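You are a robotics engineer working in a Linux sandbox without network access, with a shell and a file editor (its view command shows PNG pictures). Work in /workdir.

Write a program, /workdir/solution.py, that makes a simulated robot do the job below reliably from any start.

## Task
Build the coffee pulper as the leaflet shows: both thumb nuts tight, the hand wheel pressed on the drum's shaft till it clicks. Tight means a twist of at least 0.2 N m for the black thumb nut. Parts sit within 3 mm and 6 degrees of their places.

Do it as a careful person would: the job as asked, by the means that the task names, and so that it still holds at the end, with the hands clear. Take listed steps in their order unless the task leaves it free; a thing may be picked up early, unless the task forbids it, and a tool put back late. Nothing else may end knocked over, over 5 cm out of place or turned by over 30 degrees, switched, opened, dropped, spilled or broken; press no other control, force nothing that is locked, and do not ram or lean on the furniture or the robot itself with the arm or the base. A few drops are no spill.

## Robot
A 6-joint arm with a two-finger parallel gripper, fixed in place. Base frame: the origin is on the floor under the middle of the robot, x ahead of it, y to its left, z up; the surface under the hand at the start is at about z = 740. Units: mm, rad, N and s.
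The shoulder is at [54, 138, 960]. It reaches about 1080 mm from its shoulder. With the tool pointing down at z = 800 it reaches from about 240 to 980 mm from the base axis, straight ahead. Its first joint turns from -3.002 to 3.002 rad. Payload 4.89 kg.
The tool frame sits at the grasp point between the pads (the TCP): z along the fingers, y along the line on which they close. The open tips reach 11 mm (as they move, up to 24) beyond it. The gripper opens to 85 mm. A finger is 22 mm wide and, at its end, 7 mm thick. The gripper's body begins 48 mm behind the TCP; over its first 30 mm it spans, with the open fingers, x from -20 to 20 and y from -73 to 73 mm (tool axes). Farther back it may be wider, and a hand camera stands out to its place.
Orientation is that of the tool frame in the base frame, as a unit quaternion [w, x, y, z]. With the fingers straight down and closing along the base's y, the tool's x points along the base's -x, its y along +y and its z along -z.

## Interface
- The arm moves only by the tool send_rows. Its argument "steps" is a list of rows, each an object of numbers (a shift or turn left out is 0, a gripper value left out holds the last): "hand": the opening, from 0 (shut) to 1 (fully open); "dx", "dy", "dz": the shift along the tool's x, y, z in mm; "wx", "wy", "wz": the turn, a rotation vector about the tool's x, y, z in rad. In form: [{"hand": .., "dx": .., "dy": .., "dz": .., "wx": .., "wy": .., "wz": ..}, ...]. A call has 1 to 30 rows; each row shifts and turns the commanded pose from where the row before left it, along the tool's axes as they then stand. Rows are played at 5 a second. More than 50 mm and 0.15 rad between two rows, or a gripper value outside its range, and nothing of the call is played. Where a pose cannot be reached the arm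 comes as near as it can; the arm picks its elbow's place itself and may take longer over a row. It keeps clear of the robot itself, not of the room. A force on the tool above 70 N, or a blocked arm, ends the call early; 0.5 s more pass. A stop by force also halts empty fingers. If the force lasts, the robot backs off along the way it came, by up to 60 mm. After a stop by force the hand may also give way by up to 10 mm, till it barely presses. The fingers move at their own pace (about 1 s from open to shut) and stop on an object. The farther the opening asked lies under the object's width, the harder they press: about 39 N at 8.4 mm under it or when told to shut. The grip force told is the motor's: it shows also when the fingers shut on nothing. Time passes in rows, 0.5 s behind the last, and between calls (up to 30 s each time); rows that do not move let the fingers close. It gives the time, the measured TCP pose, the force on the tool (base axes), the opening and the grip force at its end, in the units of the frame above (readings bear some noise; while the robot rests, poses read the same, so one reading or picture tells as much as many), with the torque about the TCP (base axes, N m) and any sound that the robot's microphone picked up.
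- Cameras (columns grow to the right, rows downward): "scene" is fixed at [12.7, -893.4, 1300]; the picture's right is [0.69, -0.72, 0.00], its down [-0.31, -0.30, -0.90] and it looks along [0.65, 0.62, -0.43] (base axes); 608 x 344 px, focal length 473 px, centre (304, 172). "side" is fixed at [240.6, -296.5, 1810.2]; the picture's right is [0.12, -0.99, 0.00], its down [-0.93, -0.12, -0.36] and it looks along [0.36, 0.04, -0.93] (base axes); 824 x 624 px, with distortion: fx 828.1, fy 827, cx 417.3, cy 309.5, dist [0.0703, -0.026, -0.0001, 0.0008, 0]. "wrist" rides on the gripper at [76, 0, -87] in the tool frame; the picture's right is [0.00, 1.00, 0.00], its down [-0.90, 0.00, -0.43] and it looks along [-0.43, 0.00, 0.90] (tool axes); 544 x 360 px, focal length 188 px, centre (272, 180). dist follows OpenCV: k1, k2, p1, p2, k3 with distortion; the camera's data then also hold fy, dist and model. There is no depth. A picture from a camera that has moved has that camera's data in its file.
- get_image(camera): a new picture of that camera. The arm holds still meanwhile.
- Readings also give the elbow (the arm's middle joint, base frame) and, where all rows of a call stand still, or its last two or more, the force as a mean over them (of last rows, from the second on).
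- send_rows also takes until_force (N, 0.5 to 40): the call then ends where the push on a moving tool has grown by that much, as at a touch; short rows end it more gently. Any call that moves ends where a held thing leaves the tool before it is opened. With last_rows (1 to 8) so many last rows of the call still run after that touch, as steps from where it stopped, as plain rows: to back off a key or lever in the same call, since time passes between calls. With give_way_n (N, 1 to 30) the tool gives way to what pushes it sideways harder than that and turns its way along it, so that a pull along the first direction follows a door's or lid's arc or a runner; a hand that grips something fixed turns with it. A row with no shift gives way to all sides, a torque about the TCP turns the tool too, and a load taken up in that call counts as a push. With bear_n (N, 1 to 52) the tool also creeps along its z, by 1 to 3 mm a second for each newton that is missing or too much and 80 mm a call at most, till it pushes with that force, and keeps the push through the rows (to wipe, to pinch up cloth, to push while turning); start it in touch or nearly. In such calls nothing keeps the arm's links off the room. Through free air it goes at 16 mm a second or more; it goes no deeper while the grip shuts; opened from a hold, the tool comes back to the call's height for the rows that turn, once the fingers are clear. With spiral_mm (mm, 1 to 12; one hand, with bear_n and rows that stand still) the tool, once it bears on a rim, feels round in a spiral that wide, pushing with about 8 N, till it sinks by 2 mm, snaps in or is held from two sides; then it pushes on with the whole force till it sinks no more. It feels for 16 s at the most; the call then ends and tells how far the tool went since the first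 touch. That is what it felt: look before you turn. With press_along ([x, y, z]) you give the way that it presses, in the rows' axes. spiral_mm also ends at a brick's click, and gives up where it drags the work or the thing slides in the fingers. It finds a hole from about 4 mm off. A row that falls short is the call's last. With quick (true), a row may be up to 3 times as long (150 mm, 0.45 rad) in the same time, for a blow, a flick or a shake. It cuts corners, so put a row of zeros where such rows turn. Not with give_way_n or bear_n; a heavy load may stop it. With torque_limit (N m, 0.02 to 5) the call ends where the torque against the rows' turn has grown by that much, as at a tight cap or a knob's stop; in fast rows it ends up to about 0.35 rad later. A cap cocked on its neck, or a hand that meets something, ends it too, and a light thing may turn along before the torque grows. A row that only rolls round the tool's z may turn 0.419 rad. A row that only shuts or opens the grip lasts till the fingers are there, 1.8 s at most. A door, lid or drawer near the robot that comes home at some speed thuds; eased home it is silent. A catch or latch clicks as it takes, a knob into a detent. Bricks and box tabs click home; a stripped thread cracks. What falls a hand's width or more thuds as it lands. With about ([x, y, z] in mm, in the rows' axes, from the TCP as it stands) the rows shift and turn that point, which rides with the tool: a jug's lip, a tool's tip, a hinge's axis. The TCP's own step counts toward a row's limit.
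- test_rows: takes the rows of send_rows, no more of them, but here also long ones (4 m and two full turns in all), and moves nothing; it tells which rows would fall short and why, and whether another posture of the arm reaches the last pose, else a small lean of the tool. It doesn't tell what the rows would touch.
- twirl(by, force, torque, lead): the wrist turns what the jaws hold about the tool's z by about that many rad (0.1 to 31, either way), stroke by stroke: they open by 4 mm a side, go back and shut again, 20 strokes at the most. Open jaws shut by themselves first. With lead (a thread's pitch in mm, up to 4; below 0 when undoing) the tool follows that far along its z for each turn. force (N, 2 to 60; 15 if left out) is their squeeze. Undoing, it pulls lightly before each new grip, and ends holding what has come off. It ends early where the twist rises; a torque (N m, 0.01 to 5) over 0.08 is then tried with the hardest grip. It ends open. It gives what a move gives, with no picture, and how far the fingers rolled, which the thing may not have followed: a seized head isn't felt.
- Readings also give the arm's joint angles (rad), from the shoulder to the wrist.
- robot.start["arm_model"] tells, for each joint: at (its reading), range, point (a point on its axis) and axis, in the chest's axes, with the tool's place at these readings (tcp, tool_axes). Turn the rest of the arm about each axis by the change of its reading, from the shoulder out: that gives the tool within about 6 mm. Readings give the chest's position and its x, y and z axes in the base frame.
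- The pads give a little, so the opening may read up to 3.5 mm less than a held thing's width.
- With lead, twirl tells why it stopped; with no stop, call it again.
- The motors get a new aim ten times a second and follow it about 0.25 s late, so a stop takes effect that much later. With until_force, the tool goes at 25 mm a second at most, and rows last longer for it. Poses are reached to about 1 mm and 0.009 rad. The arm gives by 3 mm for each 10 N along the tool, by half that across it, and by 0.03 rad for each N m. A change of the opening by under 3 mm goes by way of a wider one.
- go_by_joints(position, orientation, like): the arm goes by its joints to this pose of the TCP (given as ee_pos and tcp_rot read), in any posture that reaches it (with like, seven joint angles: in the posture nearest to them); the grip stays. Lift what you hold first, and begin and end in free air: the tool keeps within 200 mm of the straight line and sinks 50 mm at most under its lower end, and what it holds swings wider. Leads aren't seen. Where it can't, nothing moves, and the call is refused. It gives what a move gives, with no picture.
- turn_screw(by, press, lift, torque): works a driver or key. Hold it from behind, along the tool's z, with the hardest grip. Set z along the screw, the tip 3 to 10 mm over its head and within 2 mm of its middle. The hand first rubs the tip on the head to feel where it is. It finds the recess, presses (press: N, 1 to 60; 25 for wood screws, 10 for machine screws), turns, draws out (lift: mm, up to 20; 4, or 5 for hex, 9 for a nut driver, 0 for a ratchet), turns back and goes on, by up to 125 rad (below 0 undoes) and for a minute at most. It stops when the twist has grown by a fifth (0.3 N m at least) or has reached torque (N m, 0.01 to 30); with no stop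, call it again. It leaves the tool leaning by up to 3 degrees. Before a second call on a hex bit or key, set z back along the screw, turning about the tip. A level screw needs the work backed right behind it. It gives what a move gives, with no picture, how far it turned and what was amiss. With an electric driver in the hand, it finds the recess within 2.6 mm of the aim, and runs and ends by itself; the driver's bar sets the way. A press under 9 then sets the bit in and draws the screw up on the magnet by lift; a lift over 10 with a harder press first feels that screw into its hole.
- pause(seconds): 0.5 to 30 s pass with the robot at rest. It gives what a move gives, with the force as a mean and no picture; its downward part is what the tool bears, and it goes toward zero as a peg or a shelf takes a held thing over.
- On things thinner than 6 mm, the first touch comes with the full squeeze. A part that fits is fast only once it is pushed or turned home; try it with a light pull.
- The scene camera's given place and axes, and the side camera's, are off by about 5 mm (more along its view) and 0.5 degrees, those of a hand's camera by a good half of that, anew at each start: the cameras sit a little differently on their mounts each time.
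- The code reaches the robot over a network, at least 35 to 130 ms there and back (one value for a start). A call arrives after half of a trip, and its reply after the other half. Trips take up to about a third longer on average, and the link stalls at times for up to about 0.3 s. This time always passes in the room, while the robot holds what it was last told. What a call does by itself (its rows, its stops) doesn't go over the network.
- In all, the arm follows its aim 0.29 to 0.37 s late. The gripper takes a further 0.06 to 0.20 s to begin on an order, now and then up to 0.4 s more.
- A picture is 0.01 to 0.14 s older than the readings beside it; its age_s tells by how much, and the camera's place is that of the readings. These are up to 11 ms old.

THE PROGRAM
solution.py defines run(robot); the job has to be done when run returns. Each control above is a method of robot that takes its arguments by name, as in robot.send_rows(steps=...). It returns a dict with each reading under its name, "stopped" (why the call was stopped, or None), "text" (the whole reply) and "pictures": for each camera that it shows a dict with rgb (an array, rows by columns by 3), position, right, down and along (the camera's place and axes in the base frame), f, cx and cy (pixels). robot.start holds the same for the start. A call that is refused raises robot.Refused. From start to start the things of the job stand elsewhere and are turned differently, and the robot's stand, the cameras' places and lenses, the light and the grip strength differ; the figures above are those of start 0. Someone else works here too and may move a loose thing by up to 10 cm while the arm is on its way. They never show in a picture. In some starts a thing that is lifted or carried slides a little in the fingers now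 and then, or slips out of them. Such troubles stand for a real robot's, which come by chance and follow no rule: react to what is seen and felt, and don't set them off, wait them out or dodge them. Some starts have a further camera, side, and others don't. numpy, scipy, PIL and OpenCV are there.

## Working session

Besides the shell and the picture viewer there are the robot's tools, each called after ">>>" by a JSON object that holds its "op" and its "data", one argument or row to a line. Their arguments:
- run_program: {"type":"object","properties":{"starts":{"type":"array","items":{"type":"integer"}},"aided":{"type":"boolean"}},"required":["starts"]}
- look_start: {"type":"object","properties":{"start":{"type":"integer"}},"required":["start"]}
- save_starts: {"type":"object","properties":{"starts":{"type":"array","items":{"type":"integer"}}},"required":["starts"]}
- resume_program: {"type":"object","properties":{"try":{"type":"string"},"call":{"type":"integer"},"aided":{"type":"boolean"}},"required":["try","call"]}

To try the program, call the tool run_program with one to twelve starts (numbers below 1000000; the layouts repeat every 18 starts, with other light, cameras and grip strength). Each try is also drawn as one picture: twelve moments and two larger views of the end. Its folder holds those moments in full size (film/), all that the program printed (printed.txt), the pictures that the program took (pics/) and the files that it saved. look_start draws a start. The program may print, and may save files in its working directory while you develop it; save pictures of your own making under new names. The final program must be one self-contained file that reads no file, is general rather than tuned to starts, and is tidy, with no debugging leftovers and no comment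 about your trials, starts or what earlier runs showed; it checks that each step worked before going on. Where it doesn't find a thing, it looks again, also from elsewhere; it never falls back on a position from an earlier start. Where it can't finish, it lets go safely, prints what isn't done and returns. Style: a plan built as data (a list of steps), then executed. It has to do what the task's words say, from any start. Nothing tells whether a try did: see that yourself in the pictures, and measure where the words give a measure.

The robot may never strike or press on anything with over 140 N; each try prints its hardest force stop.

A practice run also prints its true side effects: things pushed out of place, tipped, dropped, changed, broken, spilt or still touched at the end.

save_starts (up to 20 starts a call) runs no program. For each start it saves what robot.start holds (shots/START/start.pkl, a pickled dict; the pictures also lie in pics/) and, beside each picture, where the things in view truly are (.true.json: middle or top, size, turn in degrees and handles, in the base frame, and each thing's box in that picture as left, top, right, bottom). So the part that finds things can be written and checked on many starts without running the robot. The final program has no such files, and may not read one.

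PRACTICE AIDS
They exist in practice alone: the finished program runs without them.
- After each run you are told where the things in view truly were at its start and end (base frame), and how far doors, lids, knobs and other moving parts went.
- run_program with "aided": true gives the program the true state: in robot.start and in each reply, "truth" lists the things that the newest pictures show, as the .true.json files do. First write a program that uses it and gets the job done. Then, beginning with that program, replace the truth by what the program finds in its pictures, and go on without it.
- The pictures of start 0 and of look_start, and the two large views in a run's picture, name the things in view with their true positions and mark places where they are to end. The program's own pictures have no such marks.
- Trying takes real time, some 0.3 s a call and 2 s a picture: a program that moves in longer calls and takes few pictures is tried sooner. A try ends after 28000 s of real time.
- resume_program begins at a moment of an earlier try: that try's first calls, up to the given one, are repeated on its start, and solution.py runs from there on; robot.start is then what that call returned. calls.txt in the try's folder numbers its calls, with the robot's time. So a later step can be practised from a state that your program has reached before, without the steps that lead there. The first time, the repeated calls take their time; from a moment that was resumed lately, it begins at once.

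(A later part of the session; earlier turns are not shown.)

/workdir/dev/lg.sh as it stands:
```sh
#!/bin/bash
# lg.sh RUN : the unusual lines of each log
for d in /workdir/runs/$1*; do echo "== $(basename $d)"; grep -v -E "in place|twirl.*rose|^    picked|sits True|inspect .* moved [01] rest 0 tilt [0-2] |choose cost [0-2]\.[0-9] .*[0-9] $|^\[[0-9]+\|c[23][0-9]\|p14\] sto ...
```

View /workdir/runs/017_start4/film.png

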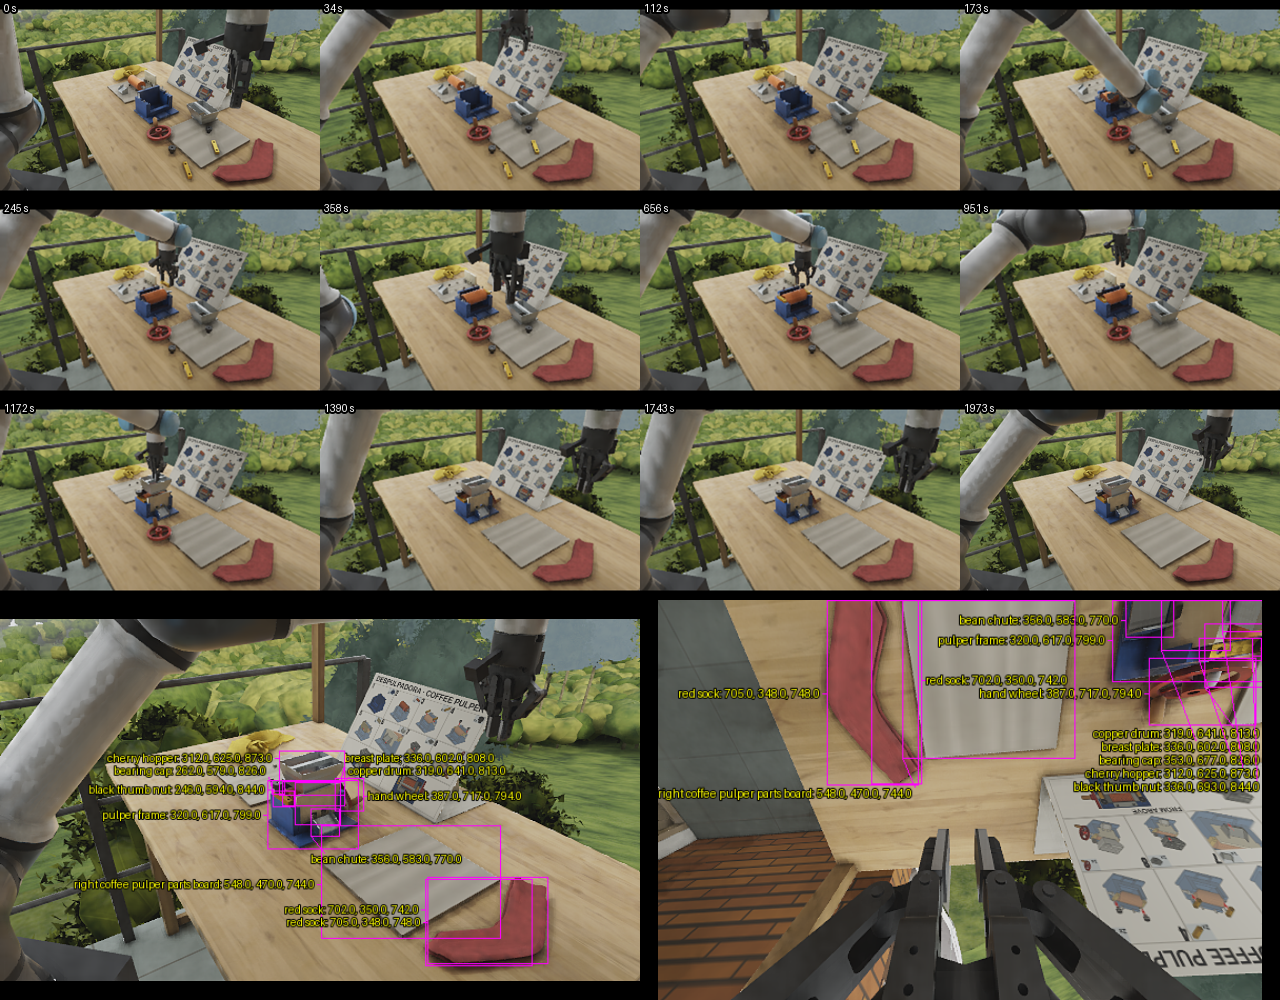

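```bash
cd /workdir && for s in 13 15 10 5 6 7 2; do dev/lg.sh 017_start$s 170 | grep -v "p14\] stock"; done
```

```text
== 017_start13
[182|c90|p27] inspect cap [600,-27,746] 0.54 moved 12 rest 0 tilt 0 TRUE[-1,0,0]t0
    choose cost 3.2 w64 g1.5 lean 0>0 
[311|c165|p47] inspect nut [817,-160,762] 0.65 moved 2 rest 0 tilt 4 TRUE[0,0,-1]t0
 ! c193 357.8 SPIRAL-sank   [0,0,0] 26.5
 ! c297 859.3 SPIRAL-sank   [1,0,-2] 10.0
    p80 frame [-0.8,0.1,0][0,0,-0.4] TRUE[0,1,0]t0
 ! c349 947.1 SPIRAL-sank   [1,-1,1] 55.8
    p84 frame [0.8,-0.2,0][0,0,0.3] TRUE[0,0,0]t0
[977|c371|p87] inspect hopper [851,83,777] 0.60 moved 0 rest 0 tilt 8 TRUE[0,0,-1]t8
 ! c440 1101.1 touch snap  [-1,2,0] 17.9
## The pulper is built.
== 017_start15
[192|c102|p30] inspect cap [429,-101,746] 0.56 moved 114 rest 0 tilt 0 TRUE[0,0,0]t0
[265|c150|p40] inspect cap [772,541,747] 0.31 moved 4 rest 1 tilt 0 TRUE[-32,-449,79]t0
    choose cost 6.2 w64 g1.9 lean 45>45 
## the left bearing cap: the fingers did not get hold of it
[334|c186|p50] stock ca[497,-196,746]0.44 bare 236
    choose cost 1.8 w14 g1.0 lean 0>0 VIA [403,-295,740]
 ! c399 1036.3 SPIRAL-sank   [0,-1,1] 10.0
[1036|c399|p93]  push TRUE[-1,0,0]t0 -> [0.5,2,0.2] F [0,-1,1] True
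    p96 frame [-0.3,0.8,0][0,0,0.1] TRUE[0,0,0]t0
    p102 frame [0.4,-0.9,0][0,0,-0.1] TRUE[0,1,0]t0
    p106 frame [-0.3,0.9,0][0,0,0.1] TRUE[0,0,0]t0
    choose cost 0.3 w12 g0.0 lean 0>0 VIA [406,-300,740]
[1173|c484|p115] inspect hopper [405,-298,769] 0.52 moved 3 rest 0 tilt 0 TRUE[0,0,0]t0
[1255|c538|p125] inspect wheel [599,-76,774] 0.59 moved 0 rest 0 tilt 10 TRUE[0,1,0]t10
    choose cost 0.6 w18 g0.1 lean 19>15 VIA [673,53,902]
[1307|c568|p131] inspect wheel [675,54,929] 0.56 moved 2 rest 0 tilt 0 TRUE[0,0,-1]t0
    choose cost 5.9 w10 g0.2 lean 90>60 
 ! c599 1369.8 touch snap  [0,-2,-2] 10.0
## The pulper is built.
== 017_start10
 ! c72 163.8    [7,-4,3] 55.4
[164|c72|p21]  push TRUE[1,1,0]t90 -> [0.6,1.4,-2] F [-6,5,3] True
[190|c90|p27] inspect cap [527,-391,752] 0.68 moved 1 rest 0 tilt 17 TRUE[1,1,0]t16
    choose cost 3.1 w64 g1.5 lean 17>0 
    p40 frame [0.5,-0.7,0][0,0,0] TRUE[1,0,0]t0
    p60 frame [0.6,-0.6,0][0,0,0] TRUE[1,0,0]t0
 ! c240 588.9 SPIRAL-sank   [1,-2,1] 25.7
    p80 frame [0.1,0.9,0][0,0,0] TRUE[0,1,0]t0
 ! c339 899.0 SPIRAL-sank   [-1,0,0] 55.8
    p84 frame [0.1,-1,0][0,0,0.1] TRUE[1,0,0]t0
[983|c392|p97] inspect wheel [592,-183,775] 0.67 moved 0 rest 0 tilt 12 TRUE[0,1,0]t11
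 ! c415 1028.6 touch snap  [4,2,2] 18.1
    p104 frame [-0.2,1.1,0][0,0,-0.2] TRUE[0,0,0]t0
## The pulper is built.
== 017_start5
[153|c69|p27] inspect cap [249,351,746] 0.53 moved 3 rest 0 tilt 0 TRUE[0,0,0]t0
## the right bearing cap: the fingers did not get hold of it
[204|c101|p37] stock ca[175,348,746]0.48 bare 134
    p83 frame [-0.4,-0.8,0][0,0,-0.2] TRUE[0,0,0]t0
    p87 frame [-0.3,0.8,0][0,0,0.1] TRUE[1,0,0]t0
    p93 frame [0.1,-1.1,0][0,0,0] TRUE[0,0,0]t0
    p97 frame [0,1.3,0][0,0,0] TRUE[1,0,0]t0
 ! c369 975.5 SPIRAL-sank   [0,0,0] 12.1
    choose cost 0.4 w18 g0.0 lean 5>5 VIA [344,602,902]
    choose cost 6.1 w10 g0.2 lean 90>60 
    p119 frame [0,1.2,0][0,0,-0.3] TRUE[2,-1,0]t0
    p120 frame [-0.6,-0.8,0][0,0,0.6] TRUE[1,0,0]t0
 ! c428 1089.4 touch snap  [0,0,-3] 9.8
    p123 frame [0.7,-0.7,0][0,0,-0.6] TRUE[1,0,0]t0
## The pulper is built.
== 017_start6
 ! c58 138.5 SPIRAL-sank   [1,0,-4] 55.3
[138|c58|p21]  push TRUE[1,0,-1]t90 -> [-2,-0.9,1.9] F [1,0,-4] True
[160|c72|p27] inspect cap [573,-412,752] 0.63 moved 1 rest 0 tilt 10 TRUE[-1,-1,0]t11
    choose cost 3.1 w64 g1.5 lean 10>0 
## the right bearing cap: it has been moved
[194|c92|p37] stock ca[526,-390,746]0.48 bare 271
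 ! c138 286.7 LEFT   [0,-1,-1] 0.0
## the left bearing cap: it has slipped out of the fingers
[321|c161|p63] stock  bare 108
    choose cost 4.8 w64 g1.5 lean 0>0 
    p99 SLID [0,-0.3,2.7][0,0.3,0] TRUE[0,0,-1]t0 was TRUE[-1,0,-3]t0
    p99 frame [-0.5,-0.8,0][0,0,0] TRUE[-1,0,0]t0
 ! c332 930.3 SPIRAL-sank   [0,-1,-3] 9.7
    p109 frame [0.1,-0.9,0][0,0,-0.5] TRUE[-1,0,0]t0
 ! c366 996.1 SPIRAL-sank   [0,0,0] 55.7
[996|c366|p110]  push TRUE[0,0,0]t0 -> [0,-2.2,4.7] F [0,0,0] False
    p111 frame [1.1,0.6,0][0,0,-0.8] TRUE[-2,0,0]t0
 ! c383 1027.8 SPIRAL-sank   [-1,1,2] 55.7
[1028|c383|p111]  push TRUE[0,0,0]t0 -> [-0.1,-5,5.1] F [-1,1,2] False
 ! c391 1050.7 SPIRAL-sank   [-2,0,1] 55.7
    p115 frame [-0.7,0.6,0][0,0,0.8] TRUE[-1,-1,0]t0
 ! c428 1123.3 SPIRAL-sank   [0,0,1] 11.6
    choose cost 0.3 w18 g0.0 lean 5>5 VIA [721,-58,902]
[1188|c466|p134] inspect wheel [724,-58,928] 0.57 moved 2 rest 0 tilt 0 TRUE[-1,0,0]t0
    choose cost 6.1 w10 g0.2 lean 90>60 
    p137 frame [0.2,0.9,0][0,0,0] TRUE[-1,-1,0]t0
 ! c487 1237.4 touch snap  [0,-2,-2] 10.3
## The pulper is built.
== 017_start7
    choose cost 3.3 w56 g1.0 lean 5>40 
 ! c64 146.9 SPIRAL-sank   [-1,-2,-2] 55.8
 ! c298 840.1 SPIRAL-sank   [0,0,1] 9.8
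[840|c298|p71]  push TRUE[0,0,-4]t0 -> [1.6,-0.1,4.2] F [0,0,1] True
    choose cost 0.2 w56 g0.0 lean 0>0 VIA [456,270,740]
    p87 SLID [-0.5,0,7.2][0,4.9,-0.1] TRUE[0,1,6]t4 was TRUE[0,1,-1]t4
[959|c371|p87]  push TRUE[0,1,6]t4 -> [-0.1,0.2,-2.3] F [-2,1,6] True
[971|c379|p90]  sits False 0.44/0.66 n245 [3.6,7.2] TRUE[0,1,3]t7
## the bean chute: it does not sit right
[1006|c403|p99] stock  bare 238
[1025|c411|p102] inspect chute [620,496,772] 0.69 moved 0 rest 0 tilt 7 TRUE[0,0,0]t7
    p105 SLID [-0.7,0,-2.1][-0.1,-9.8,0.1] TRUE[-4,-3,-4]t17 was TRUE[-1,0,-2]t17
    p106 SLID [-6.1,0,9.3][0,13.1,0.1] TRUE[-3,-3,8]t8 was TRUE[-4,-4,-1]t8
 ! c435 1083.6    [0,-4,7] 55.5
[1084|c435|p106]  push TRUE[-3,-3,8]t8 -> [0.2,-4.8,-7.1] F [-3,3,7] True
 ! c472 1142.7 LEFT thud  [1,0,0] 0.0
## the hopper: it has slipped out of the fingers
## the hopper: it is not where it was
[1193|c503|p126] stock ho[850,330,778]0.51 bare 163
    p133 SLID [0.7,0.1,2.8][0.1,0.1,0] TRUE[0,1,1]t0 was TRUE[0,0,-2]t0
    choose cost 3.5 w18 g0.3 lean 35>55 
 ! c580 1341.0 touch snap  [-1,0,0] 17.7
## The pulper is built.
== 017_start2
    choose cost 3.3 w64 g0.8 lean 0>0 
    choose cost 3.0 w64 g1.5 lean 0>0 
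 ! c148 279.3 SPIRAL-sank   [0,1,0] 64.1
    p100 frame [0.7,0.5,0][0,0,0.3] TRUE[0,-1,0]t0
 ! c419 1033.5 touch snap  [0,0,-1] 18.0
## The pulper is built.
```

```bash
cd /workdir && cat dev/v.py && sed -n 595,625p runs/017_start4/calls.txt | cut -c1-250; grep -n -A14 "p118\] inspect" runs/017_start4/log.txt
```

```text
exec(open('/workdir/dev/load.py').read())
def rec(run,n): return pickle.load(open(glob.glob(f'/workdir/runs/{run}/p{n:03d}.pkl')[0],'rb'))
def setup(d):
    v=Vision(); v.mount=d['mount']; v.wood=d['wood']
    things=[Thing(KINDS[k],T) for k,T in d['things']]
    g=d['grasp'] and Grasp(KINDS[d['grasp'][0]],d['grasp'][1],d['grasp'][2])
    return v,Picture(d['pic'],d['at'],d['width'],d['mount']),things,g
def r(x,n=1): return np.round(np.asarray(x,float),n).tolist()
def dd(A,B): M=inv(B)@A; return f'{r(M[:3,3])}{r(np.degrees(rotvec(M)))}'
def show(run,ns,overlay=True,cols=2,scale=1.5,out='/workdir/o.png',crop=None):
    ims=[]
    for n in ns:
        d=rec(run,n); v,p,things,g=setup(d)
        th=[t for t in things if t.kind not in (BOARD,LEAFLET)]+([g.part_at(d['at'])] if g else [])
        im=draw(v,p,th if overlay else [],scale=scale)
        if crop: im=im[int(crop[1]*scale):int(crop[3]*scale),int(crop[0]*scale):int(crop[2]*scale)].copy()
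        cv2.putText(im,str(n),(5,18),0,0.6,(255,255,0),2); ims.append(im)
    while len(ims)%cols: ims.append(ims[0]*0)
    cv2.imwrite(out,np.vstack([np.hstack(ims[i:i+cols]) for i in range(0,len(ims),cols)])[...,::-1])
if __name__=='__main__' and len(sys.argv)>2 and sys.argv[0].endswith('v.py'):
    show(sys.argv[1],[int(a) for a in sys.argv[2].split(',')],overlay=len(sys.argv)<4 or sys.argv[3]=='1')
595 1277.9 s send_rows
596 1279.0 s send_rows
597 1280.1 s send_rows
598 1281.2 s send_rows
599 1282.3 s send_rows
600 1284.0 s send_rows
601 1285.5 s send_rows
602 1285.7 s get_image
603 1288.0 s send_rows
604 1294.9 s send_rows
605 1296.6 s send_rows
606 1297.9 s send_rows
607 1298.8 s send_rows
608 1298.9 s get_image
609 1306.2 s send_rows
610 1308.2 s send_rows
611 1309.7 s send_rows
612 1314.9 s send_rows
613 1315.0 s get_image
614 1317.5 s send_rows
615 1317.5 s get_image
616 1319.9 s send_rows
617 1319.9 s get_image
618 1330.3 s send_rows
619 1331.6 s send_rows
620 1332.7 s send_rows
621 1332.7 s get_image
622 1335.3 s send_rows
623 1336.6 s send_rows
624 1337.7 s send_rows
625 1337.7 s get_image
61:[1255|c587|p118] inspect wheel [339,605,929] 0.57 moved 3 rest 0 tilt 0 TRUE[-1,0,-1]t0
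62-    choose cost 6.0 w10 g0.2 lean 90>60 
63-    picked c603 w 9.8 seen 0.36 n87
64-    p121 frame [-0.1,0.8,0][0,0,-0.1] TRUE[-1,0,0]t0
65-   ! send_rows c610 1308.2 stopped in row 7: the held thing left the tool thud  [0,1,0] 0.0
66-## the hand wheel: it has slipped out of the fingers
67-## the hand wheel: it is not where it was
68-[1366|c647|p132] stock  bare 124
69-## the hand wheel: it is not in sight
70-[1430|c679|p141] stock  bare 218
71-## the hand wheel: it is not in sight
72-[1479|c703|p149] stock  bare 122
73-## the hand wheel: it is not in sight
74-[1539|c735|p158] stock  bare 219
75-## the hand wheel: it is not in sight
```

```bash
cd /workdir && OMP_NUM_THREADS=1 python dev/v.py 017_start4 120,121,122,123,124,127 0
```

```text
(no output)
```

View /workdir/o.png

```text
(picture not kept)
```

```bash
cd /workdir && cat src/a_geom.py src/b_parts.py
```

```text
import contextlib
import itertools
import math
from dataclasses import dataclass
from functools import cached_property, lru_cache

import cv2
import numpy as np
from numpy.linalg import inv
from scipy.spatial import ConvexHull
from scipy.spatial.transform import Rotation

# ---------------------------------------------------------------- poses (4 x 4, mm)

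X, Y, Z = np.eye(3)
TABLE_Z = 740.0
BOARD_Z = 749.0


def unit(v):
    v = np.asarray(v, float)
    return v / np.maximum(np.linalg.norm(v, axis=-1, keepdims=True), 1e-12)


def pose(at=(0, 0, 0), axes=None):
    T = np.eye(4)
    T[:3, 3] = at
    if axes is not None:
        T[:3, :3] = axes
    return T


def shift(x=0.0, y=0.0, z=0.0):
    return pose((x, y, z))


def spin(vector, about=(0, 0, 0)):
    """The turn by a rotation vector about a point."""
    R = cv2.Rodrigues(np.asarray(vector, float))[0]
    return pose(about - R @ np.asarray(about, float), R)


def turn(axis, degrees):
    return spin(np.asarray(axis, float) * math.radians(degrees))


def apply(T, points):
    return np.asarray(points, float) @ T[:3, :3].T + T[:3, 3]


def rotvec(T):
    return Rotation.from_matrix(T[:3, :3]).as_rotvec()


def degrees_between(a, b):
    return math.degrees(math.acos(np.clip(unit(a) @ unit(b), -1, 1)))


def gap(A, B):
    """Distance (mm) and angle (degrees) between two poses."""
    return np.linalg.norm(A[:3, 3] - B[:3, 3]), math.degrees(np.linalg.norm(rotvec(inv(A) @ B)))


def heading(v):
    return math.degrees(math.atan2(v[1], v[0]))


def across(axis):
    """Two unit vectors square to the axis and to each other."""
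    u = unit(np.cross(axis, X if abs(axis[0]) < 0.9 else Y))
    return u, np.cross(axis, u)


def circle(centre, axis, radius, count):
    u, v = across(axis)
    a = (np.arange(count)[:, None] + 0.5) * 2 * np.pi / count
    return centre + radius * (np.cos(a) * u + np.sin(a) * v), np.cos(a) * v - np.sin(a) * u


# ---------------------------------------------------------------- shapes

class Piece:
    """A convex body. A round one also has its axis: (end, other end, radius)."""

    def __init__(self, corners, axis=None):
        self.corners = np.asarray(corners, float)
        self.planes = np.unique(ConvexHull(self.corners).equations.round(5) + 0.0, axis=0)
        self.axis = axis

    def edges(self, step):
        """Points and directions along each edge."""
        if self.axis:
            a, b, radius = self.axis
            return [circle(end, unit(b - a), radius, max(10, int(6.3 * radius / step))) for end in (a, b)]
        on = np.abs(self.corners @ self.planes[:, :3].T + self.planes[:, 3]) < 0.01
        lines = []
        for i, j in itertools.combinations(range(len(on)), 2):
            if (on[i] & on[j]).sum() >= 2:
                a, b = self.corners[[i, j]]
                count = int(np.linalg.norm(b - a) / step)
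                if count:
                    share = (np.arange(count)[:, None] + 0.5) / count
                    lines.append((a + share * (b - a), np.tile(unit(b - a), (count, 1))))
        return lines


def box(xs, ys, zs):
    return Piece(list(itertools.product(xs, ys, zs)))


def rod(a, b, radius):
    a, b = np.array(a, float), np.array(b, float)
    return Piece(np.vstack([circle(end, unit(b - a), radius, 16)[0] for end in (a, b)]), (a, b, radius))


def post(x, y, zs, radius):
    return rod((x, y, zs[0]), (x, y, zs[1]), radius)


def prism(xs, section):
    """A body with a convex (y, z) section, between two values of x."""
    return Piece([(x, y, z) for x in xs for y, z in section])


class Shape:
    """A union of convex pieces.

    Plain pieces hide and collide, but show no edges; rings (centre, axis, radius) are further edges, as of holes.
    """

    def __init__(self, pieces, plain=(), rings=(), step=3.1):
        self.drawn, self.pieces, self.rings, self.step = pieces, [*pieces, *plain], rings, step
        self.planes = np.vstack([p.planes for p in self.pieces])
        self.first = np.cumsum([0] + [len(p.planes) for p in self.pieces[:-1]])
        self.corners = np.vstack([p.corners for p in self.pieces])
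        self.low, self.high = self.corners.min(0), self.corners.max(0)
        self.middle = (self.low + self.high) / 2
        self.radius = np.linalg.norm(self.corners - self.middle, axis=1).max()

    @cached_property
    def edges(self):
        """Points and directions along the edges that a picture can show."""
        lines = []
        for piece in self.drawn:
            for points, along in piece.edges(self.step):
                real = self.depth(points) > -0.3 if piece.axis else self.is_crease(points, along)
                lines.append(np.hstack([points, along])[real])
        for centre, axis, radius in self.rings:
            lines.append(np.hstack(circle(np.array(centre, float), axis, radius, max(10, int(6.3 * radius / self.step)))))
        return np.hsplit(np.vstack(lines), 2)

    @cached_property
    def skin(self):
        """The points with which the shape first touches another."""
        points = [self.corners]
        for piece in self.pieces:
            if piece.axis:
                a, b, radius = piece.axis
                count = 2 + int(np.linalg.norm(b - a) / max(self.step, radius / 3))
                points += [circle(c, unit(b - a), radius, 16)[0] for c in np.linspace(a, b, count)]
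            else:
                points += [line for line, _ in piece.edges(self.step)]
        return np.vstack(points)

    @cached_property
    def core(self):
        """Points spread through the body."""
        points = np.random.default_rng(0).uniform(self.low, self.high, (4000, 3))
        return points[self.depth(points) < -0.6][:60]

    def depth(self, points):
        """How far each point lies outside the shape (at least); negative inside."""
        return np.maximum.reduceat(points @ self.planes[:, :3].T + self.planes[:, 3], self.first, axis=1).min(1)

    def least_depth(self, points, limit):
        near = points[np.all((points > self.low - limit) & (points < self.high + limit), axis=1)]
        return min(limit, self.depth(near).min()) if len(near) else limit

    def is_crease(self, points, along):
        probes = points[:, None] + circle(np.zeros(3), along[0], 0.3, 24)[0]
        inside = (self.depth(probes.reshape(-1, 3)) < 0).reshape(len(points), 24).sum(1)
        return (inside % 12) != 0

    def hides(self, points, eye):
        """Whether the shape lies between each point and the eye (one place, or one for each point)."""
        start = points @ self.planes[:, :3].T + self.planes[:, 3] + 0.05
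        rate = (eye - points) @ self.planes[:, :3].T
        cross = -start / np.where(np.abs(rate) < 1e-9, 1e-9, rate)
        enter = np.maximum.reduceat(np.where(rate < -1e-9, cross, 0), self.first, axis=1)
        leave = np.minimum.reduceat(np.where(rate < -1e-9, 1, cross), self.first, axis=1)
        return (np.minimum(leave, 1) > np.maximum(enter, 0) + 1e-4).any(1)

    def outline(self, eye):
        """Points and directions of the edges and the round sides that are seen from the eye."""
        points, along = ([part] for part in self.edges)
        for a, b, radius in (piece.axis for piece in self.drawn if piece.axis):
            axis = unit(b - a)
            out = eye - a - axis * (axis @ (eye - a))
            far = np.linalg.norm(out)
            if far > 1.5 * radius:
                count = max(1, int(np.linalg.norm(b - a) / self.step))
                line = a + (np.arange(count)[:, None] + 0.5) / count * (b - a)
                side = np.cross(axis, out) * math.sqrt(1 - (radius / far) ** 2)
                points += [line + radius / far * (out * radius / far + s * side) for s in (1, -1)]
                along += [np.tile(axis, (count, 1))] * 2
        points, along = np.vstack(points), np.vstack(along)
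        seen = ~self.hides(points, eye)
        return points[seen], along[seen]


def clearance(shape, T, other, U, limit=20.0):
    """The distance between two shapes at their poses, up to a limit; negative where they overlap."""
    M = inv(U) @ T
    middle = apply(M, shape.middle)
    if np.linalg.norm(middle - np.clip(middle, other.low, other.high)) > shape.radius + limit:
        return limit
    return shape.least_depth(apply(inv(M), other.skin), other.least_depth(apply(M, shape.skin), limit))


# ---------------------------------------------------------------- the gripper and the kit

PAD_HALF = 11.0
PAD_LENGTH = 37.0


def tip_reach(width):
    """How far the finger tips reach beyond the TCP at an opening."""
    return math.sqrt(57 ** 2 - (width / 2 - 6) ** 2) - 32.8


@lru_cache(maxsize=None)
def gripper(width):
    """The gripper and its camera in the tool frame, at an opening in whole mm."""
    h, t = width / 2, tip_reach(width)
    elbow = (63 + width / 8, -64 - width / 3.4)
    sections = [(PAD_HALF, [(h, t), (h + 7.5, t), (h + 7.5, t - PAD_LENGTH), (h, t - PAD_LENGTH)]),
                (7.5, [(h + 7, t - 6), (h + 13, t - 8), (h + 14, t - 45), (h + 7, t - 45)]),
                (14, [(h + 1, t - 44), (h + 14, t - 38), (h + 31, t - 48), (h + 31, t - 60), (h + 1, t - 58)]),
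                (19.5, [(h + 1, t - 47), (h + 13, t - 47), (19, -88), (7, -88)]),
                (17, [(h + 20, t - 52), (h + 31, t - 50), elbow, (elbow[0] - 4, elbow[1] - 12), (30, -97), (25, -85)])]
    fingers = [prism((-x, x), [(side * y, z) for y, z in section]) for x, section in sections for side in (1, -1)]
    body = [box((-20, 20), (-30, 30), (-82, -48)), post(0, 0, (-190, -78), 39),
            box((-62, -30), (-22, 22), (-114, -68)), box((30, 99), (-17, 17), (-118, -83))]
    return Shape(fingers + body, step=5.0)


@dataclass
class Pinch:
    """A place where the pads can hold a part: a patch (half sizes across and along the approach) on either side."""
    centre: tuple
    closing: np.ndarray
    approach: np.ndarray
    width: float
    patch: tuple
    leans: range
    cost: float = 0.0
    slides: tuple = (0,)
    bites: tuple = (6, 9, 12, 16, 22)


@dataclass(eq=False)
class Kind:
    """What is known of a kind of thing.

    tint: middles and spreads of its log(red / green), log(blue / green) and log brightness, against the table's wood.
    downs: the directions that can point down when it rests, the usual one first.
    twins: the turns that leave it the same; a round thing has its axis along z.
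    likes: the turns that leave it looking nearly the same.
    berth: how much further the arm keeps off it.
    """
    name: str
    shape: Shape
    tint: tuple
    downs: tuple = (-Z,)
    twins: tuple = (np.eye(4),)
    round: bool = False
    pinches: tuple = ()
    likes: tuple = ()
    berth: float = 0.0

    @cached_property
    def rests(self):
        """Its poses on a level surface, with its middle over the origin."""
        rests = []
        for down in self.downs:
            R = turn(unit(np.cross(down, -Z)) if abs(down[2]) < 1 else X, degrees_between(down, -Z))
            rests.append(shift(*-apply(R, self.shape.middle)[:2], -apply(R, self.shape.corners)[:, 2].min()) @ R)
        return rests


def frame_shape():
    pieces = [box((-84, 84), (-88, 52), (0, 9)), box((-60, 60), (34, 48), (9, 104)), box((-60, 60), (-48, -30), (9, 32)),
              box((-28.5, 28.5), (-88, -84.3), (9, 16))]
    for s in (1, -1):
        wall = (60 * s, 74 * s)
        pieces += [box(wall, (-48, -6.7), (9, 80)), box(wall, (6.7, 48), (9, 80)), box(wall, (-6.7, 6.7), (9, 68)),
                   post(67 * s, 22, (80, 104), 3), post(67 * s, -22, (80, 89), 2.6), post(28 * s, 41, (104, 118), 3.8),
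                   box((53 * s, 60 * s), (-48, -45), (32, 80)), box((53 * s, 60 * s), (-34, -30), (32, 80)),
                   box((28.5 * s, 32.5 * s), (-88, -48), (9, 16))]
    return Shape(pieces, step=4.1)


def plate_shape():
    bands = [box((-59, 59), (-5, 5), zs) for zs in ((0, 6), (20, 72))]
    return Shape(bands + [box(xs, (-5, 5), (6, 20)) for xs in ((-59, -21), (-7, 7), (21, 59))])


def chute_shape():
    slabs = [((-25, 25), 6.6, 26), ((25, 28), 20.6, 40), ((-28, -25), 20.6, 40)]
    return Shape([prism(xs, [(-17, 0), (17, 0), (-17, low), (17, high)]) for xs, low, high in slabs], step=2.6)


def hopper_shape():
    def corner(right, back, z, inset):
        return ((56 if z else 40) - inset) * (1 if right else -1), 30 - inset if back else (-60 if z else -39) + inset, z

    ring = [(0, 0), (1, 0), (1, 1), (0, 1)]
    walls = [Piece([corner(*c, z, inset) for c in (ring[k], ring[k - 1]) for z in zs for inset in (0, 2)])
             for k in range(4) for zs in ((0, 46), (46, 58))]
    return Shape(walls + [box((-55, 55), (-21, -9), (46, 58)), box((-40, 40), (29, 49), (0, 4.7)), box((-40, 40), (-40.5, -38), (0, 4.7))],
                 rings=[((x, 41, 4.7), Z, 4.3) for x in (-28, 28)], step=4.1)


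def wheel_shape():
    angles = np.linspace(0, 2 * np.pi, 17)
    rim = [Piece([(r * np.cos(a), r * np.sin(a), z) for r in (40.9, 49.9) for a in angles[k:k + 2] for z in (0.05, 9.95)]) for k in range(16)]
    return Shape([post(0, 0, (0, 20), 13), post(43, 0, (10, 53), 9), box((-41, 41), (-4, 4), (2, 7)), box((-4, 4), (-41, 41), (2, 7))],
                 rim, [((0, 0, z), Z, r) for z in (0, 10) for r in (40, 50)] + [((0, 0, z), Z, 6.3) for z in (0, 20)], step=4.1)


def rolls(step):
    return tuple(turn(Z, degrees) for degrees in range(0, 360, step))


NARROW, WIDE, AROUND = range(-30, 31, 15), range(-60, 61, 15), range(-180, 180, 15)
HALF_TURN = rolls(180)

WOOD = (0, 0, 0), (0.06, 0.08, 0.6)
GREY = (-0.11, 0.19, 0.1), (0.07, 0.08, 0.6)
STEEL = (-0.14, 0.25, 0), (0.07, 0.09, 0.8)
BLACK = (-0.11, 0.24, -0.9), (0.08, 0.1, 0.3)
BLUE = (-0.38, 0.65, -0.5), (0.22, 0.2, 1)
COPPER = (0.27, -0.16, -0.1), (0.11, 0.12, 0.6)
BRASS = (0.1, -0.52, -0.4), (0.12, 0.2, 0.7)
RED = (0.55, 0.14, -0.4), (0.2, 0.13, 0.7)

BOARD = Kind("board", Shape([box((-120, 120), (-130, 130), (0, 9))], step=8.1), GREY, twins=HALF_TURN,
             likes=tuple(shift(x, y) @ turn(Z, 90) for x in (-10, 10) for y in (-10, 10)))
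LEAFLET = Kind("leaflet", Shape([prism((-210, 210), [(0, 2), (114, 265), (116, 264), (2, 1)])],
                                [prism((-209, 209), [(2, 0), (114, 260), (190, 0)])], step=10.1), GREY, berth=4)
FRAME = Kind("frame", frame_shape(), BLUE)
DRUM = Kind("drum", Shape([post(0, 0, zs, r) for zs, r in (((-58, 58), 28), ((-70, -58), 6), ((58, 76), 6), ((76, 86), 9.5), ((86, 106), 6))], step=4.1),
            COPPER, (Y,), rolls(5), True,
            (Pinch((0, 0, 0), X, Y, 56, (50, 0), WIDE),), (turn(Y, 180),))
CAP = Kind("cap", Shape([box((-7, 7), (-32, 32), (0, 12))], rings=[((0, y, z), Z, 3.4) for y in (-22, 22) for z in (0, 12)], step=2.1),
           BRASS, (-Z, X), HALF_TURN + tuple(spin(np.pi * axis, (0, 0, 6)) for axis in (X, Y)), False,
           (Pinch((0, 0, 6), Y, -Z, 64, (7, 6), range(-90, 91, 15), slides=(0, 4, -4, 7.5, -7.5)), Pinch((0, 0, 6), X, -Z, 14, (26, 6), WIDE, slides=(0, 11, -11, 22, -22)),
            Pinch((0, 0, 6), Z, X, 12, (26, 7), WIDE)))
NUT = Kind("nut", Shape([post(0, 0, (0, 12), 7), post(0, 0, (12, 24), 13)], rings=[((0, 0, z), Z, 3.2) for z in (0, 24)], step=2.1),
           BLACK, (-Z, Z, Y), rolls(15), True,
           (Pinch((0, 0, 18), X, -Z, 26, (0, 6), AROUND), Pinch((0, 0, 6), X, Z, 14, (0, 6), WIDE, 0.5)),
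           (spin(np.pi * Y, (0, 0, 12)),))
PLATE = Kind("plate", plate_shape(), GREY, (-Z, Y, X, Z), likes=(spin(np.pi * Y, (0, 0, 36)),), pinches=(
    Pinch((0, 0, 36), Y, -Z, 10, (59, 36), AROUND, slides=(0, 20, -20)),
    Pinch((0, 0, 36), Z, Y, 72, (59, 5), WIDE, slides=(0, 12, -12, 24, -24, 36, -36), bites=(0, 2, 4, 6, 8)),
    Pinch((0, 0, 36), Z, -Y, 72, (59, 5), WIDE, slides=(0, 12, -12, 24, -24, 36, -36), bites=(0, 2, 4, 6, 8))))
CHUTE = Kind("chute", chute_shape(), STEEL, (-Z, Y, X, -X, unit((0, -19.4, 34))), pinches=(
    Pinch((0, 0, 14), X, -Z, 56, (16, 14), AROUND, slides=(0, 5, -5)), Pinch((0, 0, 11), Y, X, 34, (11, 28), AROUND, 1)), likes=HALF_TURN[1:])
HOPPER = Kind("hopper", hopper_shape(), STEEL,
              (-Z, Z, unit((46, 0, -16)), unit((-46, 0, -16)), unit((0, -46, -19.5)), unit((0, 53.3, 19))), pinches=(
                  Pinch((0, -15, 52), Y, -Z, 12, (45, 6), WIDE), Pinch((0, 29, 29), Y, -Z, 2, (38, 29), AROUND, 2),
                  Pinch((0, 40, 2.4), Z, -Y, 4.7, (38, 9), WIDE, 2)), likes=(spin(np.pi * Z, (0, -15, 0)),))
WHEEL = Kind("wheel", wheel_shape(), RED, (-Z, unit((-43, 0, 101))), pinches=(
    *(Pinch((0, 0, 14), S[:3, 1], -Z, 26, (0, 6), WIDE if k % 2 == 0 else NARROW) for k, S in enumerate(rolls(45)[:4])),
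    *(Pinch((43, 0, 34), S[:3, 1], -Z, 18, (0, 12), range(-65, 66, 10)) for S in rolls(45)[:4]),
    *(Pinch(apply(S, (45, 0, 5)), Z, -S[:3, 0], 10, (10, 5), NARROW) for S in rolls(30)[2:-1])), likes=rolls(90)[1:])
```

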